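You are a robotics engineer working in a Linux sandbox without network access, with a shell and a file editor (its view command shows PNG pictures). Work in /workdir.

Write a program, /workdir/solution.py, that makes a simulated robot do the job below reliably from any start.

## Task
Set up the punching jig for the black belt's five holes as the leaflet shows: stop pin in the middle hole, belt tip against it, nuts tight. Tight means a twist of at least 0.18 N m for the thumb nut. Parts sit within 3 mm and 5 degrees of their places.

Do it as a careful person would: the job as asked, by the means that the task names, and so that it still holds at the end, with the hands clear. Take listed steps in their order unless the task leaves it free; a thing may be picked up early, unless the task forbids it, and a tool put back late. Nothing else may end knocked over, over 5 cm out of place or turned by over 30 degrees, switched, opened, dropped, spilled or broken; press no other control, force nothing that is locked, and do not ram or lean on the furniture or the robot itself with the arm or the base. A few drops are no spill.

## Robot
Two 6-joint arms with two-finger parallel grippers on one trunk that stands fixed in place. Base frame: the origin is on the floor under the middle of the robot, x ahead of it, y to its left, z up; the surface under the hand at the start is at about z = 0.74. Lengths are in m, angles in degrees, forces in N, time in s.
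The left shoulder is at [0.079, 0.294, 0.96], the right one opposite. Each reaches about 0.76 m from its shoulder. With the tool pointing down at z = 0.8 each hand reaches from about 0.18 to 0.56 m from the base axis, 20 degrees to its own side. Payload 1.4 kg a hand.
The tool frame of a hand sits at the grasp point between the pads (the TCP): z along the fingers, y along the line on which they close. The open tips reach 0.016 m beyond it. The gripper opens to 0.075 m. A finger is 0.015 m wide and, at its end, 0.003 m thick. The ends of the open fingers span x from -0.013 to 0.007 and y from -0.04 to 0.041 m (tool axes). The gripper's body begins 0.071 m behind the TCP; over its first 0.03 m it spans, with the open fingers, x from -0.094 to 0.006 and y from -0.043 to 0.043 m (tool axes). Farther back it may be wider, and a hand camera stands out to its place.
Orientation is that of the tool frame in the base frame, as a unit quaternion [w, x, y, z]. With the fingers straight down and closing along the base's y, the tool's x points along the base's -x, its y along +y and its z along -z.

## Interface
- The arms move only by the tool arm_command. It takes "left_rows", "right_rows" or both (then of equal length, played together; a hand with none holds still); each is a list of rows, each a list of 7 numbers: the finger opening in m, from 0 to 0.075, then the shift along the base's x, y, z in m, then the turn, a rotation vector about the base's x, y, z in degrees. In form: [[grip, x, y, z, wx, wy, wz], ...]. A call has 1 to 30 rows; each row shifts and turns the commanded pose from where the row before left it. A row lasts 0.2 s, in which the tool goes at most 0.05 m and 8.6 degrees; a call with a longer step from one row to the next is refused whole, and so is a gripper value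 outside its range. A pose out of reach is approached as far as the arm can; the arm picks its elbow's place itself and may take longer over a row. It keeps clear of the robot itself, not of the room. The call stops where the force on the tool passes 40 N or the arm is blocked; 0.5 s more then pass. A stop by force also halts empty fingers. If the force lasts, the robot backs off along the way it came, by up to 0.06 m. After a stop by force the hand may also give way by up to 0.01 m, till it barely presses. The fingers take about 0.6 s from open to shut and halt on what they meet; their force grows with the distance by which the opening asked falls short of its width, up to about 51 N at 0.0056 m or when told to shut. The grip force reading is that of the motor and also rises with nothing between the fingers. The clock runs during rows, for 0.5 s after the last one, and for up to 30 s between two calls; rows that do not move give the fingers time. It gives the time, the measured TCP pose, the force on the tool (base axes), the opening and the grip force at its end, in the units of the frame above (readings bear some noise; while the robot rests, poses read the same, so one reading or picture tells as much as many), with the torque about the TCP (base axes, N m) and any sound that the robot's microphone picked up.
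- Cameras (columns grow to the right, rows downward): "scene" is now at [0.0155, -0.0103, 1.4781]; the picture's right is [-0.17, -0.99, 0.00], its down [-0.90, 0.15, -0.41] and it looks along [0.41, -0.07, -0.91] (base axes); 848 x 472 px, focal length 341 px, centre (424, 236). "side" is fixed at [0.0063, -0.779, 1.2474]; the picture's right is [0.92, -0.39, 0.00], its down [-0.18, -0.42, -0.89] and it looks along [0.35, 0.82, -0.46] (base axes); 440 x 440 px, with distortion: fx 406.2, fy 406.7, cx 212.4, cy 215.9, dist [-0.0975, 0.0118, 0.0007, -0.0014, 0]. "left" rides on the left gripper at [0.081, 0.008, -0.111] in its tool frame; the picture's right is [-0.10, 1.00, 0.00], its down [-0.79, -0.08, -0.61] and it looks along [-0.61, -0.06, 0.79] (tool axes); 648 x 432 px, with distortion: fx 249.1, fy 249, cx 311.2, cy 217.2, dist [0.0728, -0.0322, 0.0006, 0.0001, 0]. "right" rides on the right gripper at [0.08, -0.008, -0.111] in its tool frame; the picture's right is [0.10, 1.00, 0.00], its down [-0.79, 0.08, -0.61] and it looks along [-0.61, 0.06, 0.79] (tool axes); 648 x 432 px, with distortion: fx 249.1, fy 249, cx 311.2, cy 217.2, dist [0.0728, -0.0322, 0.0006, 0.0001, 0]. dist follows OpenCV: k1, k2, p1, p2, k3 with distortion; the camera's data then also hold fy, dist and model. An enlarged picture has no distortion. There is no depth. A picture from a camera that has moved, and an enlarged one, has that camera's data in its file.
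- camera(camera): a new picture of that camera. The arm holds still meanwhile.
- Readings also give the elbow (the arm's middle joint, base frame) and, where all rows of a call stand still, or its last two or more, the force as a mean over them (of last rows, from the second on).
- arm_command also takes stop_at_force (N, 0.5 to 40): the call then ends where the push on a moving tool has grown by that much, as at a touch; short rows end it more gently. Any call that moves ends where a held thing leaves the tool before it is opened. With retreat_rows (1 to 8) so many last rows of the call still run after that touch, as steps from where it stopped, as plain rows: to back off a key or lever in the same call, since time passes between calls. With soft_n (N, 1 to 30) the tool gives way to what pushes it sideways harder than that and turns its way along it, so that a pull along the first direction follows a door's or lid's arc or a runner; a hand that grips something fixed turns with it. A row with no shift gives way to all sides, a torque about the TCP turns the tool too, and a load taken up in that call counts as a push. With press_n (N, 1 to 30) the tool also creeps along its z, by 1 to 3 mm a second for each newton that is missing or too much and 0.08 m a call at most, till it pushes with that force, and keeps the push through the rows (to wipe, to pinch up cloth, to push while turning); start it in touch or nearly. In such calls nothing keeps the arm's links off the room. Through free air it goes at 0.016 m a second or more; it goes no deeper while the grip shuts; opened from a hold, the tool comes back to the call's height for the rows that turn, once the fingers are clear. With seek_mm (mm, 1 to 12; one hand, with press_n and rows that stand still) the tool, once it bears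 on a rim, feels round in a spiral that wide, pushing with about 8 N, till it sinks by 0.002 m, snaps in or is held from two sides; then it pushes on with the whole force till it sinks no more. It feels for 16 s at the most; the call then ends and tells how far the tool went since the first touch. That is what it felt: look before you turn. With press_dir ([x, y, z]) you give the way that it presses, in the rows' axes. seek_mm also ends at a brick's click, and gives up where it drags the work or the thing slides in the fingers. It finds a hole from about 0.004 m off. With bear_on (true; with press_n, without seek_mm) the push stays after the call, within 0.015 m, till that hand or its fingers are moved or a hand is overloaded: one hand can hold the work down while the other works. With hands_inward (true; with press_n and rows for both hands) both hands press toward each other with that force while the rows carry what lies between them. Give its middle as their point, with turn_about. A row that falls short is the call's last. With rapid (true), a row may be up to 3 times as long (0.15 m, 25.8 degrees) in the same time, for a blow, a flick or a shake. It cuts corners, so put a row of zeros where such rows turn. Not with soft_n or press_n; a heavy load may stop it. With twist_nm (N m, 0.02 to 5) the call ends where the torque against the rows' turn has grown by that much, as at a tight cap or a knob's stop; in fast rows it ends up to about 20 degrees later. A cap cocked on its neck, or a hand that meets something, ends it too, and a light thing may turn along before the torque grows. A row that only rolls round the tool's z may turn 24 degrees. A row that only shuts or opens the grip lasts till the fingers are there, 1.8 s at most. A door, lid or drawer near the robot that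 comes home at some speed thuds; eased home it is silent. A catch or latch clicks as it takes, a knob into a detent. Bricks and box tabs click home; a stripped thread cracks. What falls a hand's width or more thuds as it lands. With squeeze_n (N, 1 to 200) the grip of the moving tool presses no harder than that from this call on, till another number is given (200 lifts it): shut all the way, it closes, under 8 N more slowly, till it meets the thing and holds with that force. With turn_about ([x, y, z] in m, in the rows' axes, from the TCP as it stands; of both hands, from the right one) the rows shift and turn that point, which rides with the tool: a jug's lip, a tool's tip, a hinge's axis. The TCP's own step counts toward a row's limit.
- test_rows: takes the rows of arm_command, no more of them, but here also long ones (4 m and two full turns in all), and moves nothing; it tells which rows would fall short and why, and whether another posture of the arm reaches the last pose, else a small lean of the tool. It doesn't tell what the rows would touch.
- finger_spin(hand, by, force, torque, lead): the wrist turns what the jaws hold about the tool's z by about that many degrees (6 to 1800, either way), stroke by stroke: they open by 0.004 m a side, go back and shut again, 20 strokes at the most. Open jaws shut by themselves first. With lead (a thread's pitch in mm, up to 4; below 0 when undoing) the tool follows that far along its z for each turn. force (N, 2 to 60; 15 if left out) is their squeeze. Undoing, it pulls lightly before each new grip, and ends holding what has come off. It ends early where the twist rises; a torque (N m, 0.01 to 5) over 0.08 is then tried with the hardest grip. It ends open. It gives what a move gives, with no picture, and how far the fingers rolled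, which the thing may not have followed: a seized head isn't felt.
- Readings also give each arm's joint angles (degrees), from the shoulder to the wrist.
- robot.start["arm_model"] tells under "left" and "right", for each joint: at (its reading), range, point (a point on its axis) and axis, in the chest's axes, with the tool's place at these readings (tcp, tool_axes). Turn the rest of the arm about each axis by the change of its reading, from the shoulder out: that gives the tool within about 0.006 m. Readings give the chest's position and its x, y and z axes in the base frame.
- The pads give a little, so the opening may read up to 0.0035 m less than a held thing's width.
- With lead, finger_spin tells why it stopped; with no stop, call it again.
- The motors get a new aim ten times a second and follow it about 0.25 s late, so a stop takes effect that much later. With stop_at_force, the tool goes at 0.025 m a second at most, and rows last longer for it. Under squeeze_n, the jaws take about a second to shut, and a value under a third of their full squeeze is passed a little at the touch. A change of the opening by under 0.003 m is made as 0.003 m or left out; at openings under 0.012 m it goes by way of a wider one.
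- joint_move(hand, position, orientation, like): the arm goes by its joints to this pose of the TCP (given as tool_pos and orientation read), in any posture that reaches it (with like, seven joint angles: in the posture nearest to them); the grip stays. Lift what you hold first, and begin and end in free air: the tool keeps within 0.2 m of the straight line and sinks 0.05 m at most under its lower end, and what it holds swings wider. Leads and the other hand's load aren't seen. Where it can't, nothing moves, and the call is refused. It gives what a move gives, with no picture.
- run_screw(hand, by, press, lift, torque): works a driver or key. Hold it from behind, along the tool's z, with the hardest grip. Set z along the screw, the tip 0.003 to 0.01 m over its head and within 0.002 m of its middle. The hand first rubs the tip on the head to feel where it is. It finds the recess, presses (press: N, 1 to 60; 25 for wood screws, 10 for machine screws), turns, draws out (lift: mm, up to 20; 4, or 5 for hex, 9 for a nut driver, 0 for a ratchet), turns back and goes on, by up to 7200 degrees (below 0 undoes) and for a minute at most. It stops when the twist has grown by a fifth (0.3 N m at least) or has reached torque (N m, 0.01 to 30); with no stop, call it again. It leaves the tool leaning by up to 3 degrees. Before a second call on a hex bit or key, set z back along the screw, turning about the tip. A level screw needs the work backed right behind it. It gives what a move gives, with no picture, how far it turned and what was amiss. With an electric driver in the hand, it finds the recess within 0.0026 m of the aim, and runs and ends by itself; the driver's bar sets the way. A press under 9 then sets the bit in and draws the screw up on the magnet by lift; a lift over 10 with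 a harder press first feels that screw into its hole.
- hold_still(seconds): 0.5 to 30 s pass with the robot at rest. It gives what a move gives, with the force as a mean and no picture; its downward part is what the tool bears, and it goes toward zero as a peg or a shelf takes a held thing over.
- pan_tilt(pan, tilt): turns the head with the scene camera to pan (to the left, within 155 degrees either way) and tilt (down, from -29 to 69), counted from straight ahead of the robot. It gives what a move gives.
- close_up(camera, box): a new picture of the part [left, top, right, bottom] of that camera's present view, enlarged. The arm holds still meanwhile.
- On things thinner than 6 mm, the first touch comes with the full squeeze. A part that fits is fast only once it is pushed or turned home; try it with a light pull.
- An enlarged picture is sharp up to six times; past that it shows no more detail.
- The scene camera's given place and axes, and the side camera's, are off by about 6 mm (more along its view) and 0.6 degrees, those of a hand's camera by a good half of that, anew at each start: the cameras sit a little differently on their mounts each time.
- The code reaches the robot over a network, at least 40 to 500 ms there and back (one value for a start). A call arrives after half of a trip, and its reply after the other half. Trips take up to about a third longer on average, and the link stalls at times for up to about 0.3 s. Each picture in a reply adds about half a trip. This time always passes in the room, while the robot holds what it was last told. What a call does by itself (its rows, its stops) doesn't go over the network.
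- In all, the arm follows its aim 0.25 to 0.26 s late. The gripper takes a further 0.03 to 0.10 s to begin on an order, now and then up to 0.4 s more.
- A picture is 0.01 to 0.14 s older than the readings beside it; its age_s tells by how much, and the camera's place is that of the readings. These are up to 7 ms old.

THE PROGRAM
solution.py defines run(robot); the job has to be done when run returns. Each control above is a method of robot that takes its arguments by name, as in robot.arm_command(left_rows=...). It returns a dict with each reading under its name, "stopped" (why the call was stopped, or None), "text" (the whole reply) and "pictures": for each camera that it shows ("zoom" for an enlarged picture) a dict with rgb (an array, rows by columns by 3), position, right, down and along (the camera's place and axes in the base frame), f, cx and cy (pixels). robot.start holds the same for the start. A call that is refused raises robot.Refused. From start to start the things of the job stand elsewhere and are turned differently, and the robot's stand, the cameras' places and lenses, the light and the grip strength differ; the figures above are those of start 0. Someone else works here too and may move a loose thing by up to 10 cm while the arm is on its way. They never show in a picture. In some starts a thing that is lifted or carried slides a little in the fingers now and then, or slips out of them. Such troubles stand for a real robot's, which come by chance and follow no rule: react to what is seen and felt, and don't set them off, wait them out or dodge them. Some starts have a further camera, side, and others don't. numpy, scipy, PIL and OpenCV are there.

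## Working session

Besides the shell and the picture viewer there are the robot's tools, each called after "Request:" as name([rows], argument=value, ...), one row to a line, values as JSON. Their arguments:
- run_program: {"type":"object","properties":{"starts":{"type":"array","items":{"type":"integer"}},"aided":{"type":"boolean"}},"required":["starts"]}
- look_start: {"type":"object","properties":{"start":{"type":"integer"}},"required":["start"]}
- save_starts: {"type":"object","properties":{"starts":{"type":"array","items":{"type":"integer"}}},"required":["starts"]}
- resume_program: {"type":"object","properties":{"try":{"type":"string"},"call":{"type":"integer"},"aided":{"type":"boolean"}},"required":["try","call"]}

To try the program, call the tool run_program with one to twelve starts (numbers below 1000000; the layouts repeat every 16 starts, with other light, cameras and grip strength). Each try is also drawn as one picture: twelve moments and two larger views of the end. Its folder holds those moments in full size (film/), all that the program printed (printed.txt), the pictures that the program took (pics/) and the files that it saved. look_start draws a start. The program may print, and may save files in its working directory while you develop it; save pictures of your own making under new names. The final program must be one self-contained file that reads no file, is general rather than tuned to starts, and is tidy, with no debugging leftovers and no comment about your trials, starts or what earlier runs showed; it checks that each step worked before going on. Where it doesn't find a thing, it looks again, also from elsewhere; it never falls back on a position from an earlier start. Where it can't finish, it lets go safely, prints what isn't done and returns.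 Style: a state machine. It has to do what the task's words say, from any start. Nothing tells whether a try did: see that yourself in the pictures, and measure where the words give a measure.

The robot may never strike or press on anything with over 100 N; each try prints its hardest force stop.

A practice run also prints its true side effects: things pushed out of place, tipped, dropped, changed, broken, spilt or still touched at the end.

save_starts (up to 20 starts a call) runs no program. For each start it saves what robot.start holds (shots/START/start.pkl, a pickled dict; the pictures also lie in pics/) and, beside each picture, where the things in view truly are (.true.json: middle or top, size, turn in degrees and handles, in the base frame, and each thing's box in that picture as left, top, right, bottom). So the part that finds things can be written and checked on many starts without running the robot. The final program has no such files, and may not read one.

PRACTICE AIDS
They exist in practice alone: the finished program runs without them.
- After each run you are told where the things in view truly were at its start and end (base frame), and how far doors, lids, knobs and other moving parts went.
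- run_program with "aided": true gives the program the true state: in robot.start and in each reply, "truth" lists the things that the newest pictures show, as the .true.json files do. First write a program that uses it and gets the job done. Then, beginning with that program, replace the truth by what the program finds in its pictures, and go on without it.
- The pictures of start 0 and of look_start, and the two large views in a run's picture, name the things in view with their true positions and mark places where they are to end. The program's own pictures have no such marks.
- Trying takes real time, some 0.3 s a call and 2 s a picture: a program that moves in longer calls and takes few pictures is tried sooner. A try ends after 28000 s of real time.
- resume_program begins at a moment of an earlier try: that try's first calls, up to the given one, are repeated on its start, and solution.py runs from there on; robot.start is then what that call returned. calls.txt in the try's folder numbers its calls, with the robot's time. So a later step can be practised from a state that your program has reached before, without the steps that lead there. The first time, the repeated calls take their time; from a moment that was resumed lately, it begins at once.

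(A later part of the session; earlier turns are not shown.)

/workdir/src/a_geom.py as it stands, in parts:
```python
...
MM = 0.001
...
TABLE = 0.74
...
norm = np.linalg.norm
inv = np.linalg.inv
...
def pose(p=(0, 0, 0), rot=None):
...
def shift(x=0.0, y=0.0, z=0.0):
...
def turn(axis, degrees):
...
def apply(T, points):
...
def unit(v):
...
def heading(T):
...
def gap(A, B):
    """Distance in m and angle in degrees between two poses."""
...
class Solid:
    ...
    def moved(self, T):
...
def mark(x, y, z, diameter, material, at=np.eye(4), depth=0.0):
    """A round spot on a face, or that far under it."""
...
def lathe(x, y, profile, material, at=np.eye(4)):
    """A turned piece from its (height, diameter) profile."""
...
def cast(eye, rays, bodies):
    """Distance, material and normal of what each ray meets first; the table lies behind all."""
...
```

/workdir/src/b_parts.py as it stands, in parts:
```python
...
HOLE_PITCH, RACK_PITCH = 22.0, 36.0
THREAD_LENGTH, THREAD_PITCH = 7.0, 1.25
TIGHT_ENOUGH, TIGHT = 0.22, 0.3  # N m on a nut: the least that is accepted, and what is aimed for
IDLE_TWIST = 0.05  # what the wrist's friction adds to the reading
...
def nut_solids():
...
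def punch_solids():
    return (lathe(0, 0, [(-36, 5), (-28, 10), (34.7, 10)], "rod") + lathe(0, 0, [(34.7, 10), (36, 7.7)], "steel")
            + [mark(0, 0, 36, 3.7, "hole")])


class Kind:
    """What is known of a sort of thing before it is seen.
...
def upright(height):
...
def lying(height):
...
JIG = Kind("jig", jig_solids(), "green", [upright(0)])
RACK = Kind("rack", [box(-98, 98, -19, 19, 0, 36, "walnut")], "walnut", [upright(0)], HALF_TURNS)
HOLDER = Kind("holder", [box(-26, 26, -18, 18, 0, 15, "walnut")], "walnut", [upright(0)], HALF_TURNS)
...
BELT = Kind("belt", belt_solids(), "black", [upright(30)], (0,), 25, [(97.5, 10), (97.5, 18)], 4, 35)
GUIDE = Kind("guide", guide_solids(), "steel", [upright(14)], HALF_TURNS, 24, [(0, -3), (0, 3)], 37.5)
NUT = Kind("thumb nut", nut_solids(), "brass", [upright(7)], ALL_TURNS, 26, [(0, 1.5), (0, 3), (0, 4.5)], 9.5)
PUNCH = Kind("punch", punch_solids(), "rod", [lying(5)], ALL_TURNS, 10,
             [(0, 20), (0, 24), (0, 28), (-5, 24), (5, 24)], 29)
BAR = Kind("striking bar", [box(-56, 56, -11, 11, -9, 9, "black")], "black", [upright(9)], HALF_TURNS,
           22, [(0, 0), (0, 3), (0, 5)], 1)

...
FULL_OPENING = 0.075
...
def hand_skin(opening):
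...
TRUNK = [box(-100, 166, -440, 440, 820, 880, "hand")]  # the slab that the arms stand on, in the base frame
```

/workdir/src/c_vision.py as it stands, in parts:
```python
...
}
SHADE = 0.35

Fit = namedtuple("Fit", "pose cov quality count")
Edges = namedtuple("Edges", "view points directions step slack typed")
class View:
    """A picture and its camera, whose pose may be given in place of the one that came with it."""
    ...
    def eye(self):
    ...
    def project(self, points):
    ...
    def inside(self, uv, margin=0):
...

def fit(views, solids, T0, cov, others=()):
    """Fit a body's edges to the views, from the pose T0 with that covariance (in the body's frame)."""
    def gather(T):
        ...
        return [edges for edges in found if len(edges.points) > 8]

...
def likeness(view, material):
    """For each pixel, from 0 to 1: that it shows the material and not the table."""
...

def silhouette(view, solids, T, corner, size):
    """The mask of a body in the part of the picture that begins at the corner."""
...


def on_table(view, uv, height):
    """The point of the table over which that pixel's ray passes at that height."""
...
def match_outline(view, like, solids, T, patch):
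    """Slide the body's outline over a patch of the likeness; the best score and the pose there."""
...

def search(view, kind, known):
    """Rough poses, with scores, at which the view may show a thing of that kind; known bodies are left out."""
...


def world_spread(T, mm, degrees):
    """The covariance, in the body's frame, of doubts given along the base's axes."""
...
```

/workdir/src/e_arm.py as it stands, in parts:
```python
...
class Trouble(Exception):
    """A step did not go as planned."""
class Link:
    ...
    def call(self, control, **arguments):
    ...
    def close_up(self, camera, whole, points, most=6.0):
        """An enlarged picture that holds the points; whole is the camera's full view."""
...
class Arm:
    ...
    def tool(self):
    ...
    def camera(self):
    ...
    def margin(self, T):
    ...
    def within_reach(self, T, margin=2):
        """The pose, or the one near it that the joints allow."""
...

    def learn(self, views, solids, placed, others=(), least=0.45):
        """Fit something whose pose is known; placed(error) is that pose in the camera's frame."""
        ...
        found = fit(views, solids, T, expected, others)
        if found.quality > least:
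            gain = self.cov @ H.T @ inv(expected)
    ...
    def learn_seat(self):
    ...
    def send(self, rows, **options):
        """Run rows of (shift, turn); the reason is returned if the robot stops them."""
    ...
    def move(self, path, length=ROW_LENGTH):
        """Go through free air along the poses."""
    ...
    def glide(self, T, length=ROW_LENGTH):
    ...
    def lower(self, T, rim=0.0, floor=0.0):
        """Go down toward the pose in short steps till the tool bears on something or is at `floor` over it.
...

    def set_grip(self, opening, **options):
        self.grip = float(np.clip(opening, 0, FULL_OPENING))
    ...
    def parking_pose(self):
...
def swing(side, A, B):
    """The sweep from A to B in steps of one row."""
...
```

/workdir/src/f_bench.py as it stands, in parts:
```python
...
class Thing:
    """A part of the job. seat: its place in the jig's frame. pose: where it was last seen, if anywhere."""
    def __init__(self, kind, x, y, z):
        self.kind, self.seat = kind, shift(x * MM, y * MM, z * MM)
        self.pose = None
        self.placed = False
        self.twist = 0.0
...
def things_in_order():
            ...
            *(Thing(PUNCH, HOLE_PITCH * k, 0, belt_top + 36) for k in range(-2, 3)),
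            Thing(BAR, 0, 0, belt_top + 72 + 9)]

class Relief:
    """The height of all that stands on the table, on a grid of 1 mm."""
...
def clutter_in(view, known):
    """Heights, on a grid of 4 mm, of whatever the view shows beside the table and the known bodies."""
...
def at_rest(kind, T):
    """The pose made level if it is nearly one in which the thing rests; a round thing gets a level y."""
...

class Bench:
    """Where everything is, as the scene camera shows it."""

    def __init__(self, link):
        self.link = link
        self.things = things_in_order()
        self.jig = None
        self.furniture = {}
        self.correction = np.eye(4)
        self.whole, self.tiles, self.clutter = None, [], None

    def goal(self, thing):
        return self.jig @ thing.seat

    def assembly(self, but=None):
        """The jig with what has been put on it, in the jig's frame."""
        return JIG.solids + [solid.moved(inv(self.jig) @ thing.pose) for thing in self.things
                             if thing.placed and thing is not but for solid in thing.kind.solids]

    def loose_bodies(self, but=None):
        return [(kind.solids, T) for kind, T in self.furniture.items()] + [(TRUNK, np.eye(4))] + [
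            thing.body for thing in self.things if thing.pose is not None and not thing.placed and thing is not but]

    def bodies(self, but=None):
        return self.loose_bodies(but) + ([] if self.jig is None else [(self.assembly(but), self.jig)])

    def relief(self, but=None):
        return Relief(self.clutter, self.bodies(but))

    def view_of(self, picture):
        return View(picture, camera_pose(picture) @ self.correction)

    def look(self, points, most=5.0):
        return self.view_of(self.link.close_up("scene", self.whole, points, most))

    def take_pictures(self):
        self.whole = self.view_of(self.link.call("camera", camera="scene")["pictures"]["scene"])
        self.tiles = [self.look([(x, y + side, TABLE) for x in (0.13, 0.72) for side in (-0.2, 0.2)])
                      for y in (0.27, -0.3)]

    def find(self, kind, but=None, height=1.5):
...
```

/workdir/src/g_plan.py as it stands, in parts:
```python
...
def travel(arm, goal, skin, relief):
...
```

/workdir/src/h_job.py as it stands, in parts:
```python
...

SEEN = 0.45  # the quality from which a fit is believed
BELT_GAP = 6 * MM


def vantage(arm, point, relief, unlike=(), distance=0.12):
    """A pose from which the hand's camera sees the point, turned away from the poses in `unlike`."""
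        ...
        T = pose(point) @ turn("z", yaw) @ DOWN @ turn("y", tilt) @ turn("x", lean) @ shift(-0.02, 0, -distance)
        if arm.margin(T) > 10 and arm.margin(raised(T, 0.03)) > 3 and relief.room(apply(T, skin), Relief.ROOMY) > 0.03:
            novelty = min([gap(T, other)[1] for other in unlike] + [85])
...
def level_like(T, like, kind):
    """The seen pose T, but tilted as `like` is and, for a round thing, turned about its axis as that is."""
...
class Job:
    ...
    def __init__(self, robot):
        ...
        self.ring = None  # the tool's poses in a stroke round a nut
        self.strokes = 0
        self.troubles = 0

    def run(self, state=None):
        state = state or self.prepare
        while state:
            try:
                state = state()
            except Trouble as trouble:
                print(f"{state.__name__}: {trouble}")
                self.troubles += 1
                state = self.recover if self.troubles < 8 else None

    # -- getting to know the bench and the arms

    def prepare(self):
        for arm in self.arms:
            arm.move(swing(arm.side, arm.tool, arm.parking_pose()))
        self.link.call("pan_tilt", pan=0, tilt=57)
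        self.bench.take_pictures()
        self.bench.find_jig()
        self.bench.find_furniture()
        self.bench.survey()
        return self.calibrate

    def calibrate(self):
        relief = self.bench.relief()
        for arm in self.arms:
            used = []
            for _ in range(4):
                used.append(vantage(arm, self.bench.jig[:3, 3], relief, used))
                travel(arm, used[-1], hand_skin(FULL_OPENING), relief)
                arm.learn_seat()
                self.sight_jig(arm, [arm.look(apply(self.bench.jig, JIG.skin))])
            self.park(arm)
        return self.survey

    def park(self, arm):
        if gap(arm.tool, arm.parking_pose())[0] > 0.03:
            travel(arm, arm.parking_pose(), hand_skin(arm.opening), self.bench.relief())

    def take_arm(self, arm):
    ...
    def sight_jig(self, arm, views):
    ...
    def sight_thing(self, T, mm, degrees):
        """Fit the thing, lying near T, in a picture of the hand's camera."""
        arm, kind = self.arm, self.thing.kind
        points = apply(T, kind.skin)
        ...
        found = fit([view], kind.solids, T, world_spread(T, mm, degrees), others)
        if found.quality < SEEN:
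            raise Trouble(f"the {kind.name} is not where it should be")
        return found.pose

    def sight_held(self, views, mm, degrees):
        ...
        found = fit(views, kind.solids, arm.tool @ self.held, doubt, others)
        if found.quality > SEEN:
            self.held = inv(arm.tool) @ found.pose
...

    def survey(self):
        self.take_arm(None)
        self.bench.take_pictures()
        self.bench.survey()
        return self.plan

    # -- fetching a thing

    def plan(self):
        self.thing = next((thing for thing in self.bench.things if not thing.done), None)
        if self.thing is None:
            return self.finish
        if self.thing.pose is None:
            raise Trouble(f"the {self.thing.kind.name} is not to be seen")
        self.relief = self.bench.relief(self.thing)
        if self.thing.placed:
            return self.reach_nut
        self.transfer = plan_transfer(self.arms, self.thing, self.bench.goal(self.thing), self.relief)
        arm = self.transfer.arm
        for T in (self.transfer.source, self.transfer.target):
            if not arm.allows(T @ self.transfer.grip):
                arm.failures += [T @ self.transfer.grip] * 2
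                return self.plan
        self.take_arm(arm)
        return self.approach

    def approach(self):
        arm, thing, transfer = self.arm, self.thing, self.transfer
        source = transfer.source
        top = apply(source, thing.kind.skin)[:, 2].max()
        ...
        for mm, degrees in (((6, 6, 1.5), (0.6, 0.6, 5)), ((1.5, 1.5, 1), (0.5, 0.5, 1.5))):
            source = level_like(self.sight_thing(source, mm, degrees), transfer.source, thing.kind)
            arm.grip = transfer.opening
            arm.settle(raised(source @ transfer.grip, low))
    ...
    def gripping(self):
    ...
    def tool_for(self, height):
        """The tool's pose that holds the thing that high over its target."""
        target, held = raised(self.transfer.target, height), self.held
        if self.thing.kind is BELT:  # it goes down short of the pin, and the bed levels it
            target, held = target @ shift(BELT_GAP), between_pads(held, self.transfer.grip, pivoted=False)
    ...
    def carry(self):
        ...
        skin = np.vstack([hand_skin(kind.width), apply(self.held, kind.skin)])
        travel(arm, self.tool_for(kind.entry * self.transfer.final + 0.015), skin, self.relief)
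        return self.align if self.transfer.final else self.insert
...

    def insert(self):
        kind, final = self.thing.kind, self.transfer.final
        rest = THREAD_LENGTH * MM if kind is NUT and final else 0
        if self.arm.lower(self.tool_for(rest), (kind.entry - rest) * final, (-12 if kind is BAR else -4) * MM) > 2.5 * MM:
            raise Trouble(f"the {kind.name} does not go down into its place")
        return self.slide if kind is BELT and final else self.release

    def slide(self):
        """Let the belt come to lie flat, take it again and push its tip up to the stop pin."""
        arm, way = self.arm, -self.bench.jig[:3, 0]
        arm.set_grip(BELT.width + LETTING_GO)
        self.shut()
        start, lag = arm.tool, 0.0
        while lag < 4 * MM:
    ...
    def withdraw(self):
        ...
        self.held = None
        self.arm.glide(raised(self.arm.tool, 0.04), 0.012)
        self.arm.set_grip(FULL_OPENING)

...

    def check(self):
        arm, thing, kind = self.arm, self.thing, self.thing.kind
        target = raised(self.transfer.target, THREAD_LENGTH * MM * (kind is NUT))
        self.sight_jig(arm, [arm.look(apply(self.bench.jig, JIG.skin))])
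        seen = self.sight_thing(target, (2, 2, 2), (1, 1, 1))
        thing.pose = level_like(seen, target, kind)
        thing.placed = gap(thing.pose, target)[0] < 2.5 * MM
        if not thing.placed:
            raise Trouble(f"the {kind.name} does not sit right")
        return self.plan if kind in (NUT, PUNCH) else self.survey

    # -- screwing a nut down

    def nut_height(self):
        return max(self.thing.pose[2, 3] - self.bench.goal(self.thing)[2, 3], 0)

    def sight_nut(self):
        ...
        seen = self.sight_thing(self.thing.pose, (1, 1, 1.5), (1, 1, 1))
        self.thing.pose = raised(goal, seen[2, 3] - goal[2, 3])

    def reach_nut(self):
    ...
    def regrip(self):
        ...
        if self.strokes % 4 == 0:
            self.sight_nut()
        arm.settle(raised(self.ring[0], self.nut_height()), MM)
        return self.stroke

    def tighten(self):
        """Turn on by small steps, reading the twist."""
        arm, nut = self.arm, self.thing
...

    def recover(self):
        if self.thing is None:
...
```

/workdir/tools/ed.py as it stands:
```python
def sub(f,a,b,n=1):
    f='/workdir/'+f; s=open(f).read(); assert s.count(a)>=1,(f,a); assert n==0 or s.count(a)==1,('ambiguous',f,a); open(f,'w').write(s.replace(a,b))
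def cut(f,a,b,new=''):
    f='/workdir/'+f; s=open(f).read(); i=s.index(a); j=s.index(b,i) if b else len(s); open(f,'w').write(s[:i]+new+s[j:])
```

```bash
cd /workdir && python - <<'E'
import sys; sys.path.insert(0,'/workdir/tools')
from ed import *
f='src/b_parts.py'
sub(f,'''    return (lathe(0, 0, [(-36, 5), (-28, 10), (34.7, 10)], "rod") + lathe(0, 0, [(34.7, 10), (36, 7.7)], "steel")
            + [mark(0, 0, 36, 3.7, "hole")])''','''    return (lathe(0, 0, [(-36, 5), (-28, 10.1), (34.7, 10.1)], "rod") + lathe(0, 0, [(34.7, 10.1), (36, 7.65)], "steel")
            + [mark(0, 0, 36, 3.85, "hole")])''')
sub(f,"22, [(0, 0), (0, 3), (0, 5)], 1)","22, [(0, 0), (0, 3), (0, 5)], 8)")
sub(f,'''NUT = Kind("thumb nut", nut_solids(), "brass", [upright(7)]''','''NUT = Kind("thumb nut", nut_solids(), "brass", [upright(7), lying(13), upright(7) @ turn("y", 180)]''')
sub(f,"TIGHT_ENOUGH, TIGHT = 0.22, 0.3 ","TIGHT_ENOUGH, TIGHT = 0.24, 0.33 ")

f='src/c_vision.py'
sub(f,'''def silhouette(''','''def change(view, earlier):
    """For each pixel, from 0 to 1: that it shows something else than in the earlier view."""
    step = cv2.GaussianBlur(view.tone - earlier.tone, (0, 0), 0.8)
    step = ((step - np.median(step, axis=(0, 1))) ** 2 @ np.float32([1, 3, 3])) ** 2
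    return step / (step + 0.25 ** 4)


def silhouette(''')
cut(f,'def search(view','def world_spread','''def search(view, like, kind, solids, known):
    """Rough poses, with scores, at which the outline of the solids covers a patch of the likeness."""
    blobs = cv2.morphologyEx((like > 0.5).astype(np.uint8), cv2.MORPH_CLOSE, np.ones((3, 3), np.uint8))
    _, _, patches, middles = cv2.connectedComponentsWithStats(blobs)
    found = []
    for patch, uv in zip(patches[1:], middles[1:]):
        if patch[4] < 20:
            continue
        ray = unit(on_table(view, uv, 0) - view.eye)
        ground = max((view.eye + ray * cast(view.eye, ray[None], known)[0])[2] - TABLE, 0)
        for rest in (raised(rest, ground) for rest in kind.rests):
            spot = on_table(view, uv, rest[2, 3])
            if not (0.1 < spot[0] < 0.8 and abs(spot[1]) < 0.75 and ground < 0.07):
                continue
            if not 0.15 < patch[4] / max(silhouette(view, solids, pose(spot) @ rest, np.zeros(2), view.size).sum(), 1) < 6:
                continue
            yaws = (np.arange(0, 360, 15) if abs(rest[2, 2]) < 0.5 else [0]) if kind.round \\
                else np.arange(0, 360 / len(kind.turns), 5)
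            tried = [match_outline(view, like, solids, pose(spot) @ turn("z", yaw) @ rest, patch[:4]) for yaw in yaws]
            scores = np.array([score for score, _ in tried])
            peaks = (scores >= np.roll(scores, 1)) & (scores >= np.roll(scores, -1)) & (scores > 0.8 * scores.max())
            found += [tried[k] for k in np.flatnonzero(peaks) if scores[k] > 0.2]
    return found


def search_colour(view, kind, known):
    """Where the view shows the kind's colour, outside the known bodies."""
    like = likeness(view, kind.colour)
    for solids, T in known:
        like *= 1 - silhouette(view, solids, T, np.zeros(2), view.size)
    return search(view, like, kind, [solid for solid in kind.solids if solid.material == kind.colour], [])


''')

f='src/f_bench.py'
sub(f,"Thing(BAR, 0, 0, belt_top + 72 + 9)","Thing(BAR, 0, 0, belt_top + 72 + 2)")
sub(f,"        self.pose = None\n        self.placed","        self.pose = self.last_pose = None\n        self.placed")
cut(f,'class Bench:',None,'''class Bench:
    """Where everything is, as the scene camera shows it."""

    def __init__(self, link):
        self.link = link
        self.things = things_in_order()
        self.jig = None
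        self.furniture = {}
        self.whole, self.tiles, self.clutter = None, [], None
        self.earlier = []  # the tiles from when nothing was missing
        self.mistakes = []  # (kind, pose) of what turned out to be something else

    def goal(self, thing):
        """Where the thing belongs; the punches and the bar go by where the guide has come to sit."""
        guide = next(other for other in self.things if other.kind is GUIDE)
        if thing.kind in (PUNCH, BAR) and guide.placed:
            return guide.pose @ inv(guide.seat) @ thing.seat
        return self.jig @ thing.seat

    def assembly(self, but=None):
        """The jig with what has been put on it, in the jig's frame."""
        return JIG.solids + [solid.moved(inv(self.jig) @ thing.pose) for thing in self.things
                             if thing.placed and thing is not but for solid in thing.kind.solids]

    def loose_bodies(self, but=None):
        return [(kind.solids, T) for kind, T in self.furniture.items()] + [(TRUNK, np.eye(4))] + [
            thing.body for thing in self.things if thing.pose is not None and not thing.placed and thing is not but]

    def bodies(self, but=None):
        return self.loose_bodies(but) + ([] if self.jig is None else [(self.assembly(but), self.jig)])

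    def relief(self, but=None):
        return Relief(self.clutter, self.bodies(but))

    def look(self, points, most=5.0):
        return View(self.link.close_up("scene", self.whole, points, most), self.whole.camera)

    def take_pictures(self):
        self.whole = View(self.link.call("camera", camera="scene")["pictures"]["scene"], self.whole and self.whole.camera)
        self.tiles = [self.look([(x, y + side, TABLE) for x in (0.13, 0.72) for side in (-0.2, 0.2)])
                      for y in (0.27, -0.3)]

    def best_fit(self, kind, guesses, look, mm=(3, 3, 1.5), degrees=(0.5, 0.5, 4)):
        """The pose of the guess that fits best in an enlarged picture, or None."""
        known = self.bodies()
        best, best_worth, view = None, 0.36, None
        for score, T in sorted(guesses, key=lambda guess: -guess[0])[:12]:
            if score < best_worth:
                break
            if sum(other is kind and gap(T, mistaken)[0] < 0.015 for other, mistaken in self.mistakes) > 1:
                continue
            corners = apply(T, kind.skin)
            if view is None or not view.inside(view.project(corners), 12).all():
                view = look(np.vstack([corners + 0.012, corners - 0.012]))
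            found = fit([view], kind.solids, T, world_spread(T, mm, degrees), known)
            if score * found.quality > best_worth:
                best, best_worth = found.pose, score * found.quality
        return best

    def find(self, kind, views, look, **doubts):
        """The pose of a thing of that kind that isn't known yet, by its colour, or None."""
        guesses = [guess for view in views for guess in search_colour(view, kind, self.bodies())]
        return self.best_fit(kind, guesses, look, **doubts)

    def find_anew(self, kind):
        """The pose of a thing of that kind where the pictures have changed, or None."""
        guesses = [guess for tile, earlier in zip(self.tiles, self.earlier)
                   for guess in search(tile, change(tile, earlier), kind, kind.solids, self.bodies())]
        return self.best_fit(kind, guesses, self.look, (3, 3, 3), (4, 4, 5))

    def find_jig(self):
        """The jig lies flat on the table, which also tells how the camera is off."""
        self.whole, self.jig, self.furniture, self.earlier = None, None, {}, []
        self.take_pictures()
        seen = self.find(JIG, self.tiles, self.look, mm=(3, 3, 8))
        if seen is None:
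            raise Trouble("the jig is not to be seen")
        self.jig = shift(*seen[:2, 3], TABLE) @ turn("z", heading(seen))
        for view in [self.whole] + self.tiles:
            view.camera = self.jig @ inv(seen) @ view.camera

    def find_furniture(self):
        for kind in (RACK, HOLDER):
            seen = self.find(kind, self.tiles, self.look)
            if seen is not None:
                self.furniture[kind] = at_rest(kind, seen)
        if RACK not in self.furniture:
            raise Trouble("the rack is not to be seen")
        holes = [self.furniture[RACK] @ shift(RACK_PITCH * k * MM, 0, 42 * MM) for k in range(-2, 3)]
        holes.sort(key=lambda T: gap(T, self.jig)[0])
        for thing, T in zip((thing for thing in self.things if thing.kind is PUNCH), holes):
            thing.pose = T

    def still_there(self, thing):
        """Whether the pictures show the thing where it was, or can't show that place."""
        tile = min(self.tiles, key=lambda tile: norm(tile.project(thing.pose[:3, 3]) - tile.centre))
        found = fit([tile], thing.kind.solids, thing.pose, world_spread(thing.pose, (2, 2, 1), (0.3, 0.3, 1)),
                    self.bodies(thing))
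        return found.quality > SEEN or found.count < 25

    def survey(self):
        """Bring the places of the loose things up to date."""
        self.take_pictures()
        loose = [thing for thing in self.things if not thing.placed]
        for thing in loose:
            if thing.pose is not None and thing.kind is not PUNCH and not self.still_there(thing):
                thing.pose = None
        lost = False
        for thing in loose:
            if thing.pose is None:
                seen = None
                if thing.last_pose is not None:
                    seen = self.best_fit(thing.kind, [(0.7, thing.last_pose), (0.7, self.goal(thing))], self.look)
                    seen = self.find_anew(thing.kind) if seen is None else seen
                seen = self.find(thing.kind, self.tiles, self.look) if seen is None else seen
                thing.pose = None if seen is None else at_rest(thing.kind, seen)
                lost |= seen is None and thing.last_pose is not None
        self.earlier = self.earlier if lost else self.tiles
        self.clutter = clutter_in(self.whole, self.bodies())
''')
sub('src/c_vision.py',"SHADE = 0.35\n","SHADE = 0.35\nSEEN = 0.45  # the quality from which a fit is believed\n")
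sub('src/e_arm.py',", others=(), least=0.45):",", others=()):")
sub('src/e_arm.py',"found.quality > least","found.quality > SEEN",0)
sub('src/e_arm.py','''    def set_grip(''','''    def seek(self):
        """Feel round for the hole, pressing lightly."""
        self.send([np.zeros(6)] * 2, press_n=6, seek_mm=3, press_dir=[0, 0, -1])

    def set_grip(''')

f='src/h_job.py'
sub(f,"SEEN = 0.45  # the quality from which a fit is believed\n","MOST_TROUBLES, MOST_TRIES = 40, 9\n")
sub(f,'''        if arm.margin(T) > 10 and''','''        eye = (T @ arm.nominal_seat)[:3, 3]
        if eye[0] > 0.24 and arm.margin(T) > 10 and''')
sub(f,"arm.margin(raised(T, 0.03)) > 3 and relief","arm.margin(raised(T, 0.03)) > 3 \\\n                and relief")
cut(f,'    def run(self','    def park(','''    def run(self, state=None):
        state = state or self.prepare
        while state:
            try:
                state = state()
            except Trouble as trouble:
                print(f"{state.__name__}: {trouble}")
                self.troubles += 1
                state = self.recover if self.troubles < MOST_TROUBLES + 4 else self.report

    # -- getting to know the bench and the arms

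    def prepare(self):
        for arm in self.arms:
            arm.move(swing(arm.side, arm.tool, arm.parking_pose()))
        pan, tilt = HEAD_POSES[self.troubles]
        self.link.call("pan_tilt", pan=pan, tilt=tilt)
        self.bench.find_jig()
        self.bench.find_furniture()
        self.bench.survey()
        return self.calibrate

    def calibrate(self):
        relief = self.bench.relief()
        for arm in self.arms:
            self.take_arm(arm)
            used, good = [], 0
            while good < 4:
                if len(used) == 8:
                    raise Trouble(f"the {arm.side} hand's camera does not find the jig")
                used.append(vantage(arm, self.bench.jig[:3, 3], relief, used))
                travel(arm, used[-1], hand_skin(FULL_OPENING), relief)
                arm.learn_seat()
                good += self.sight_jig(arm, [arm.look(apply(self.bench.jig, JIG.skin))])
        return self.survey

''')
sub(f,"BELT_GAP = 6 * MM\n","BELT_GAP = 6 * MM\nHEAD_POSES = ((0, 57), (-15, 57), (15, 57), (0, 50), (0, 64))\n")
cut(f,'    def survey(self)','    def plan(','''    def survey(self):
        self.take_arm(None)
        self.bench.survey()
        return self.plan

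    def scout(self):
        """Look with the hands' cameras where the thing was lost, along the trunk and round the jig."""
        thing, bench = self.thing, self.bench
        spots = [self.lost_at] if thing.last_pose is not None else []
        spots += [(0.19, y) for y in (-0.22, -0.42, -0.02, 0.2, 0.42)]
        spots += [bench.jig[:2, 3] + (x, y) for x in (0.08, -0.08) for y in (-0.32, -0.1, 0.12, 0.32)]
        for x, y in spots:
            arm = self.arms[int(y < 0)]
            self.take_arm(arm)
            try:
                T = vantage(arm, (x, y, TABLE), self.relief, distance=0.17)
            except Trouble:
                continue
            travel(arm, T, hand_skin(FULL_OPENING), self.relief)
            view = arm.look([(x + a, y + b, TABLE) for a in (-0.12, 0.12) for b in (-0.14, 0.14)])
            seen = bench.find(thing.kind, [view], arm.look)
            if seen is not None:
                thing.pose = at_rest(thing.kind, seen)
                return self.plan
        raise Trouble(f"the {thing.kind.name} is not to be seen")

    # -- fetching a thing

''')
cut(f,'    def plan(self)','        self.transfer = plan_transfer','''    def plan(self):
        self.thing = next((thing for thing in self.bench.things if not thing.done), None)
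        if self.thing is None or self.given_up():
            return self.finish
        self.relief = self.bench.relief(self.thing)
        if self.thing.pose is None:
            return self.scout
        if self.thing.placed:
            return self.reach_nut
''')
sub(f,"        self.strokes = 0\n        self.troubles = 0","        self.lost_at = None  # where the hand was at the last trouble\n        self.strokes = 0\n        self.troubles = 0")
sub(f,'''        if found.quality < SEEN:
            raise Trouble(f"the {kind.name} is not where it should be")
        return found.pose
''','''        return found.pose if found.quality > SEEN else None
''')
sub(f,'''in a picture of the hand's camera."""
        arm, kind''','''in a picture of the hand's camera; None if it isn't there."""
        arm, kind''')
sub(f,'''            source = level_like(self.sight_thing(source, mm, degrees), transfer.source, thing.kind)
''','''            seen = self.sight_thing(source, mm, degrees)
            if seen is None:
                self.bench.mistakes.append((thing.kind, source))
                raise Trouble(f"the {thing.kind.name} is not where it was")
            source = level_like(seen, transfer.source, thing.kind)
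''')
sub(f,"        travel(arm, self.tool_for(kind.entry * self.transfer.final + 0.015), skin, self.relief)","        travel(arm, self.tool_for(kind.entry + 0.015), skin, self.relief)")
sub(f,"        if self.thing.kind is BELT:  #","        if self.thing.kind is BELT and self.transfer.final:  #")
cut(f,'    def insert(self)','    def slide','''    def insert(self):
        arm, kind, final = self.arm, self.thing.kind, self.transfer.final
        rest = THREAD_LENGTH * MM if kind is NUT and final else 0
        seat = self.tool_for(rest)
        height = arm.lower(seat, (kind.entry - rest) * (final or kind.round), -4 * MM)
        if height > 2.5 * MM and kind is not BELT:
            arm.seek()
            height = arm.lower(seat, np.inf, -4 * MM)
        if height > 2.5 * MM and not self.given_up():
            raise Trouble(f"the {kind.name} does not go down into its place")
        return self.slide if kind is BELT and final else self.release

''')
sub(f,"        self.arm.glide(raised(self.arm.tool, 0.04), 0.012)\n        self.arm.set_grip(FULL","        self.arm.glide(self.arm.within_reach(raised(self.arm.tool, 0.04)), 0.012)\n        self.arm.set_grip(FULL")
cut(f,'    def check(self)','    # -- screwing','''    def check(self):
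        arm, thing, kind = self.arm, self.thing, self.thing.kind
        goal = raised(self.bench.goal(thing), THREAD_LENGTH * MM * (kind is NUT))
        self.sight_jig(arm, [arm.look(apply(self.bench.jig, JIG.skin))])
        seen = self.sight_thing(goal, (1.5, 1.5, 1.5), (1, 1, 1))
        if seen is not None:
            ray = unit(apply(seen, kind.pinches[0]) - arm.camera[:3, 3])  # the camera is least sure of the distance
            seen = pose(ray * np.clip((goal - seen)[2, 3] / ray[2], -3 * MM, 3 * MM)) @ seen
            thing.pose = level_like(seen, goal, kind)
            thing.placed = gap(thing.pose, goal)[0] < 2.5 * MM and gap(thing.pose, goal)[1] < 3
        if not thing.placed:
            raise Trouble(f"the {kind.name} does not sit right")
        return self.plan if kind is NUT else self.survey

''')
sub(f,"        self.thing.pose = raised(goal, seen[2, 3] - goal[2, 3])\n","        if seen is not None:\n            self.thing.pose = raised(goal, seen[2, 3] - goal[2, 3])\n")
sub(f,'''        self.sight_nut()
        return self.survey
''','''        self.sight_nut()
        if self.nut_height() > 2.5 * MM:
            nut.twist = 0.0
            raise Trouble("the thumb nut binds before it is down")
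        return self.survey
''')
cut(f,'    def recover(self)',None,'''    def given_up(self):
        return self.troubles >= MOST_TROUBLES or (self.thing is not None and self.thing.tries >= MOST_TRIES)

    def recover(self):
        """Try again with the thing in the hand, put it back, or let go and look anew."""
        arm, thing = self.arm, self.thing
        if thing is None:
            return self.prepare if self.troubles < len(HEAD_POSES) else self.report
        thing.tries += 1
        if self.held is not None and self.gripping():
            if self.transfer.final and (thing.tries % 3 == 0 or self.given_up()):
                arm.failures.append(self.transfer.target @ self.transfer.grip)
                self.transfer = self.transfer._replace(target=thing.pose, final=False)
            return self.carry
        if arm is not None:
            self.lost_at = arm.tool[:2, 3]
            self.withdraw()
        if not thing.placed and thing.pose is not None:
            thing.pose, thing.last_pose = None, thing.pose
        return self.survey

    def finish(self):
        self.take_arm(None)
        view = self.bench.look(apply(self.bench.jig, JIG.skin))
        for thing in self.bench.things:
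            if thing.placed:
                fit([view], thing.kind.solids, thing.pose, world_spread(thing.pose, (1.5, 1.5, 1), (1, 1, 1)), self.bench.bodies(thing))
        return self.report

    def report(self):
        for thing in self.bench.things:
            if not thing.done:
                print(f"not done: {'tightening' if thing.placed else 'placing'} the {thing.kind.name}")
''')
E
sed -i 's/^SNAP=.*/SNAP=("plan","insert","recover","finish","release","survey")/' exp/debug.py; sh tools/build.sh full; python -m pyflakes src/*.py 2>/dev/null | head -0; cat src/*.py > /tmp/all.py; python -m pyflakes /tmp/all.py 2>&1 | head
```

```text
python3.13: No module named pyflakes
```

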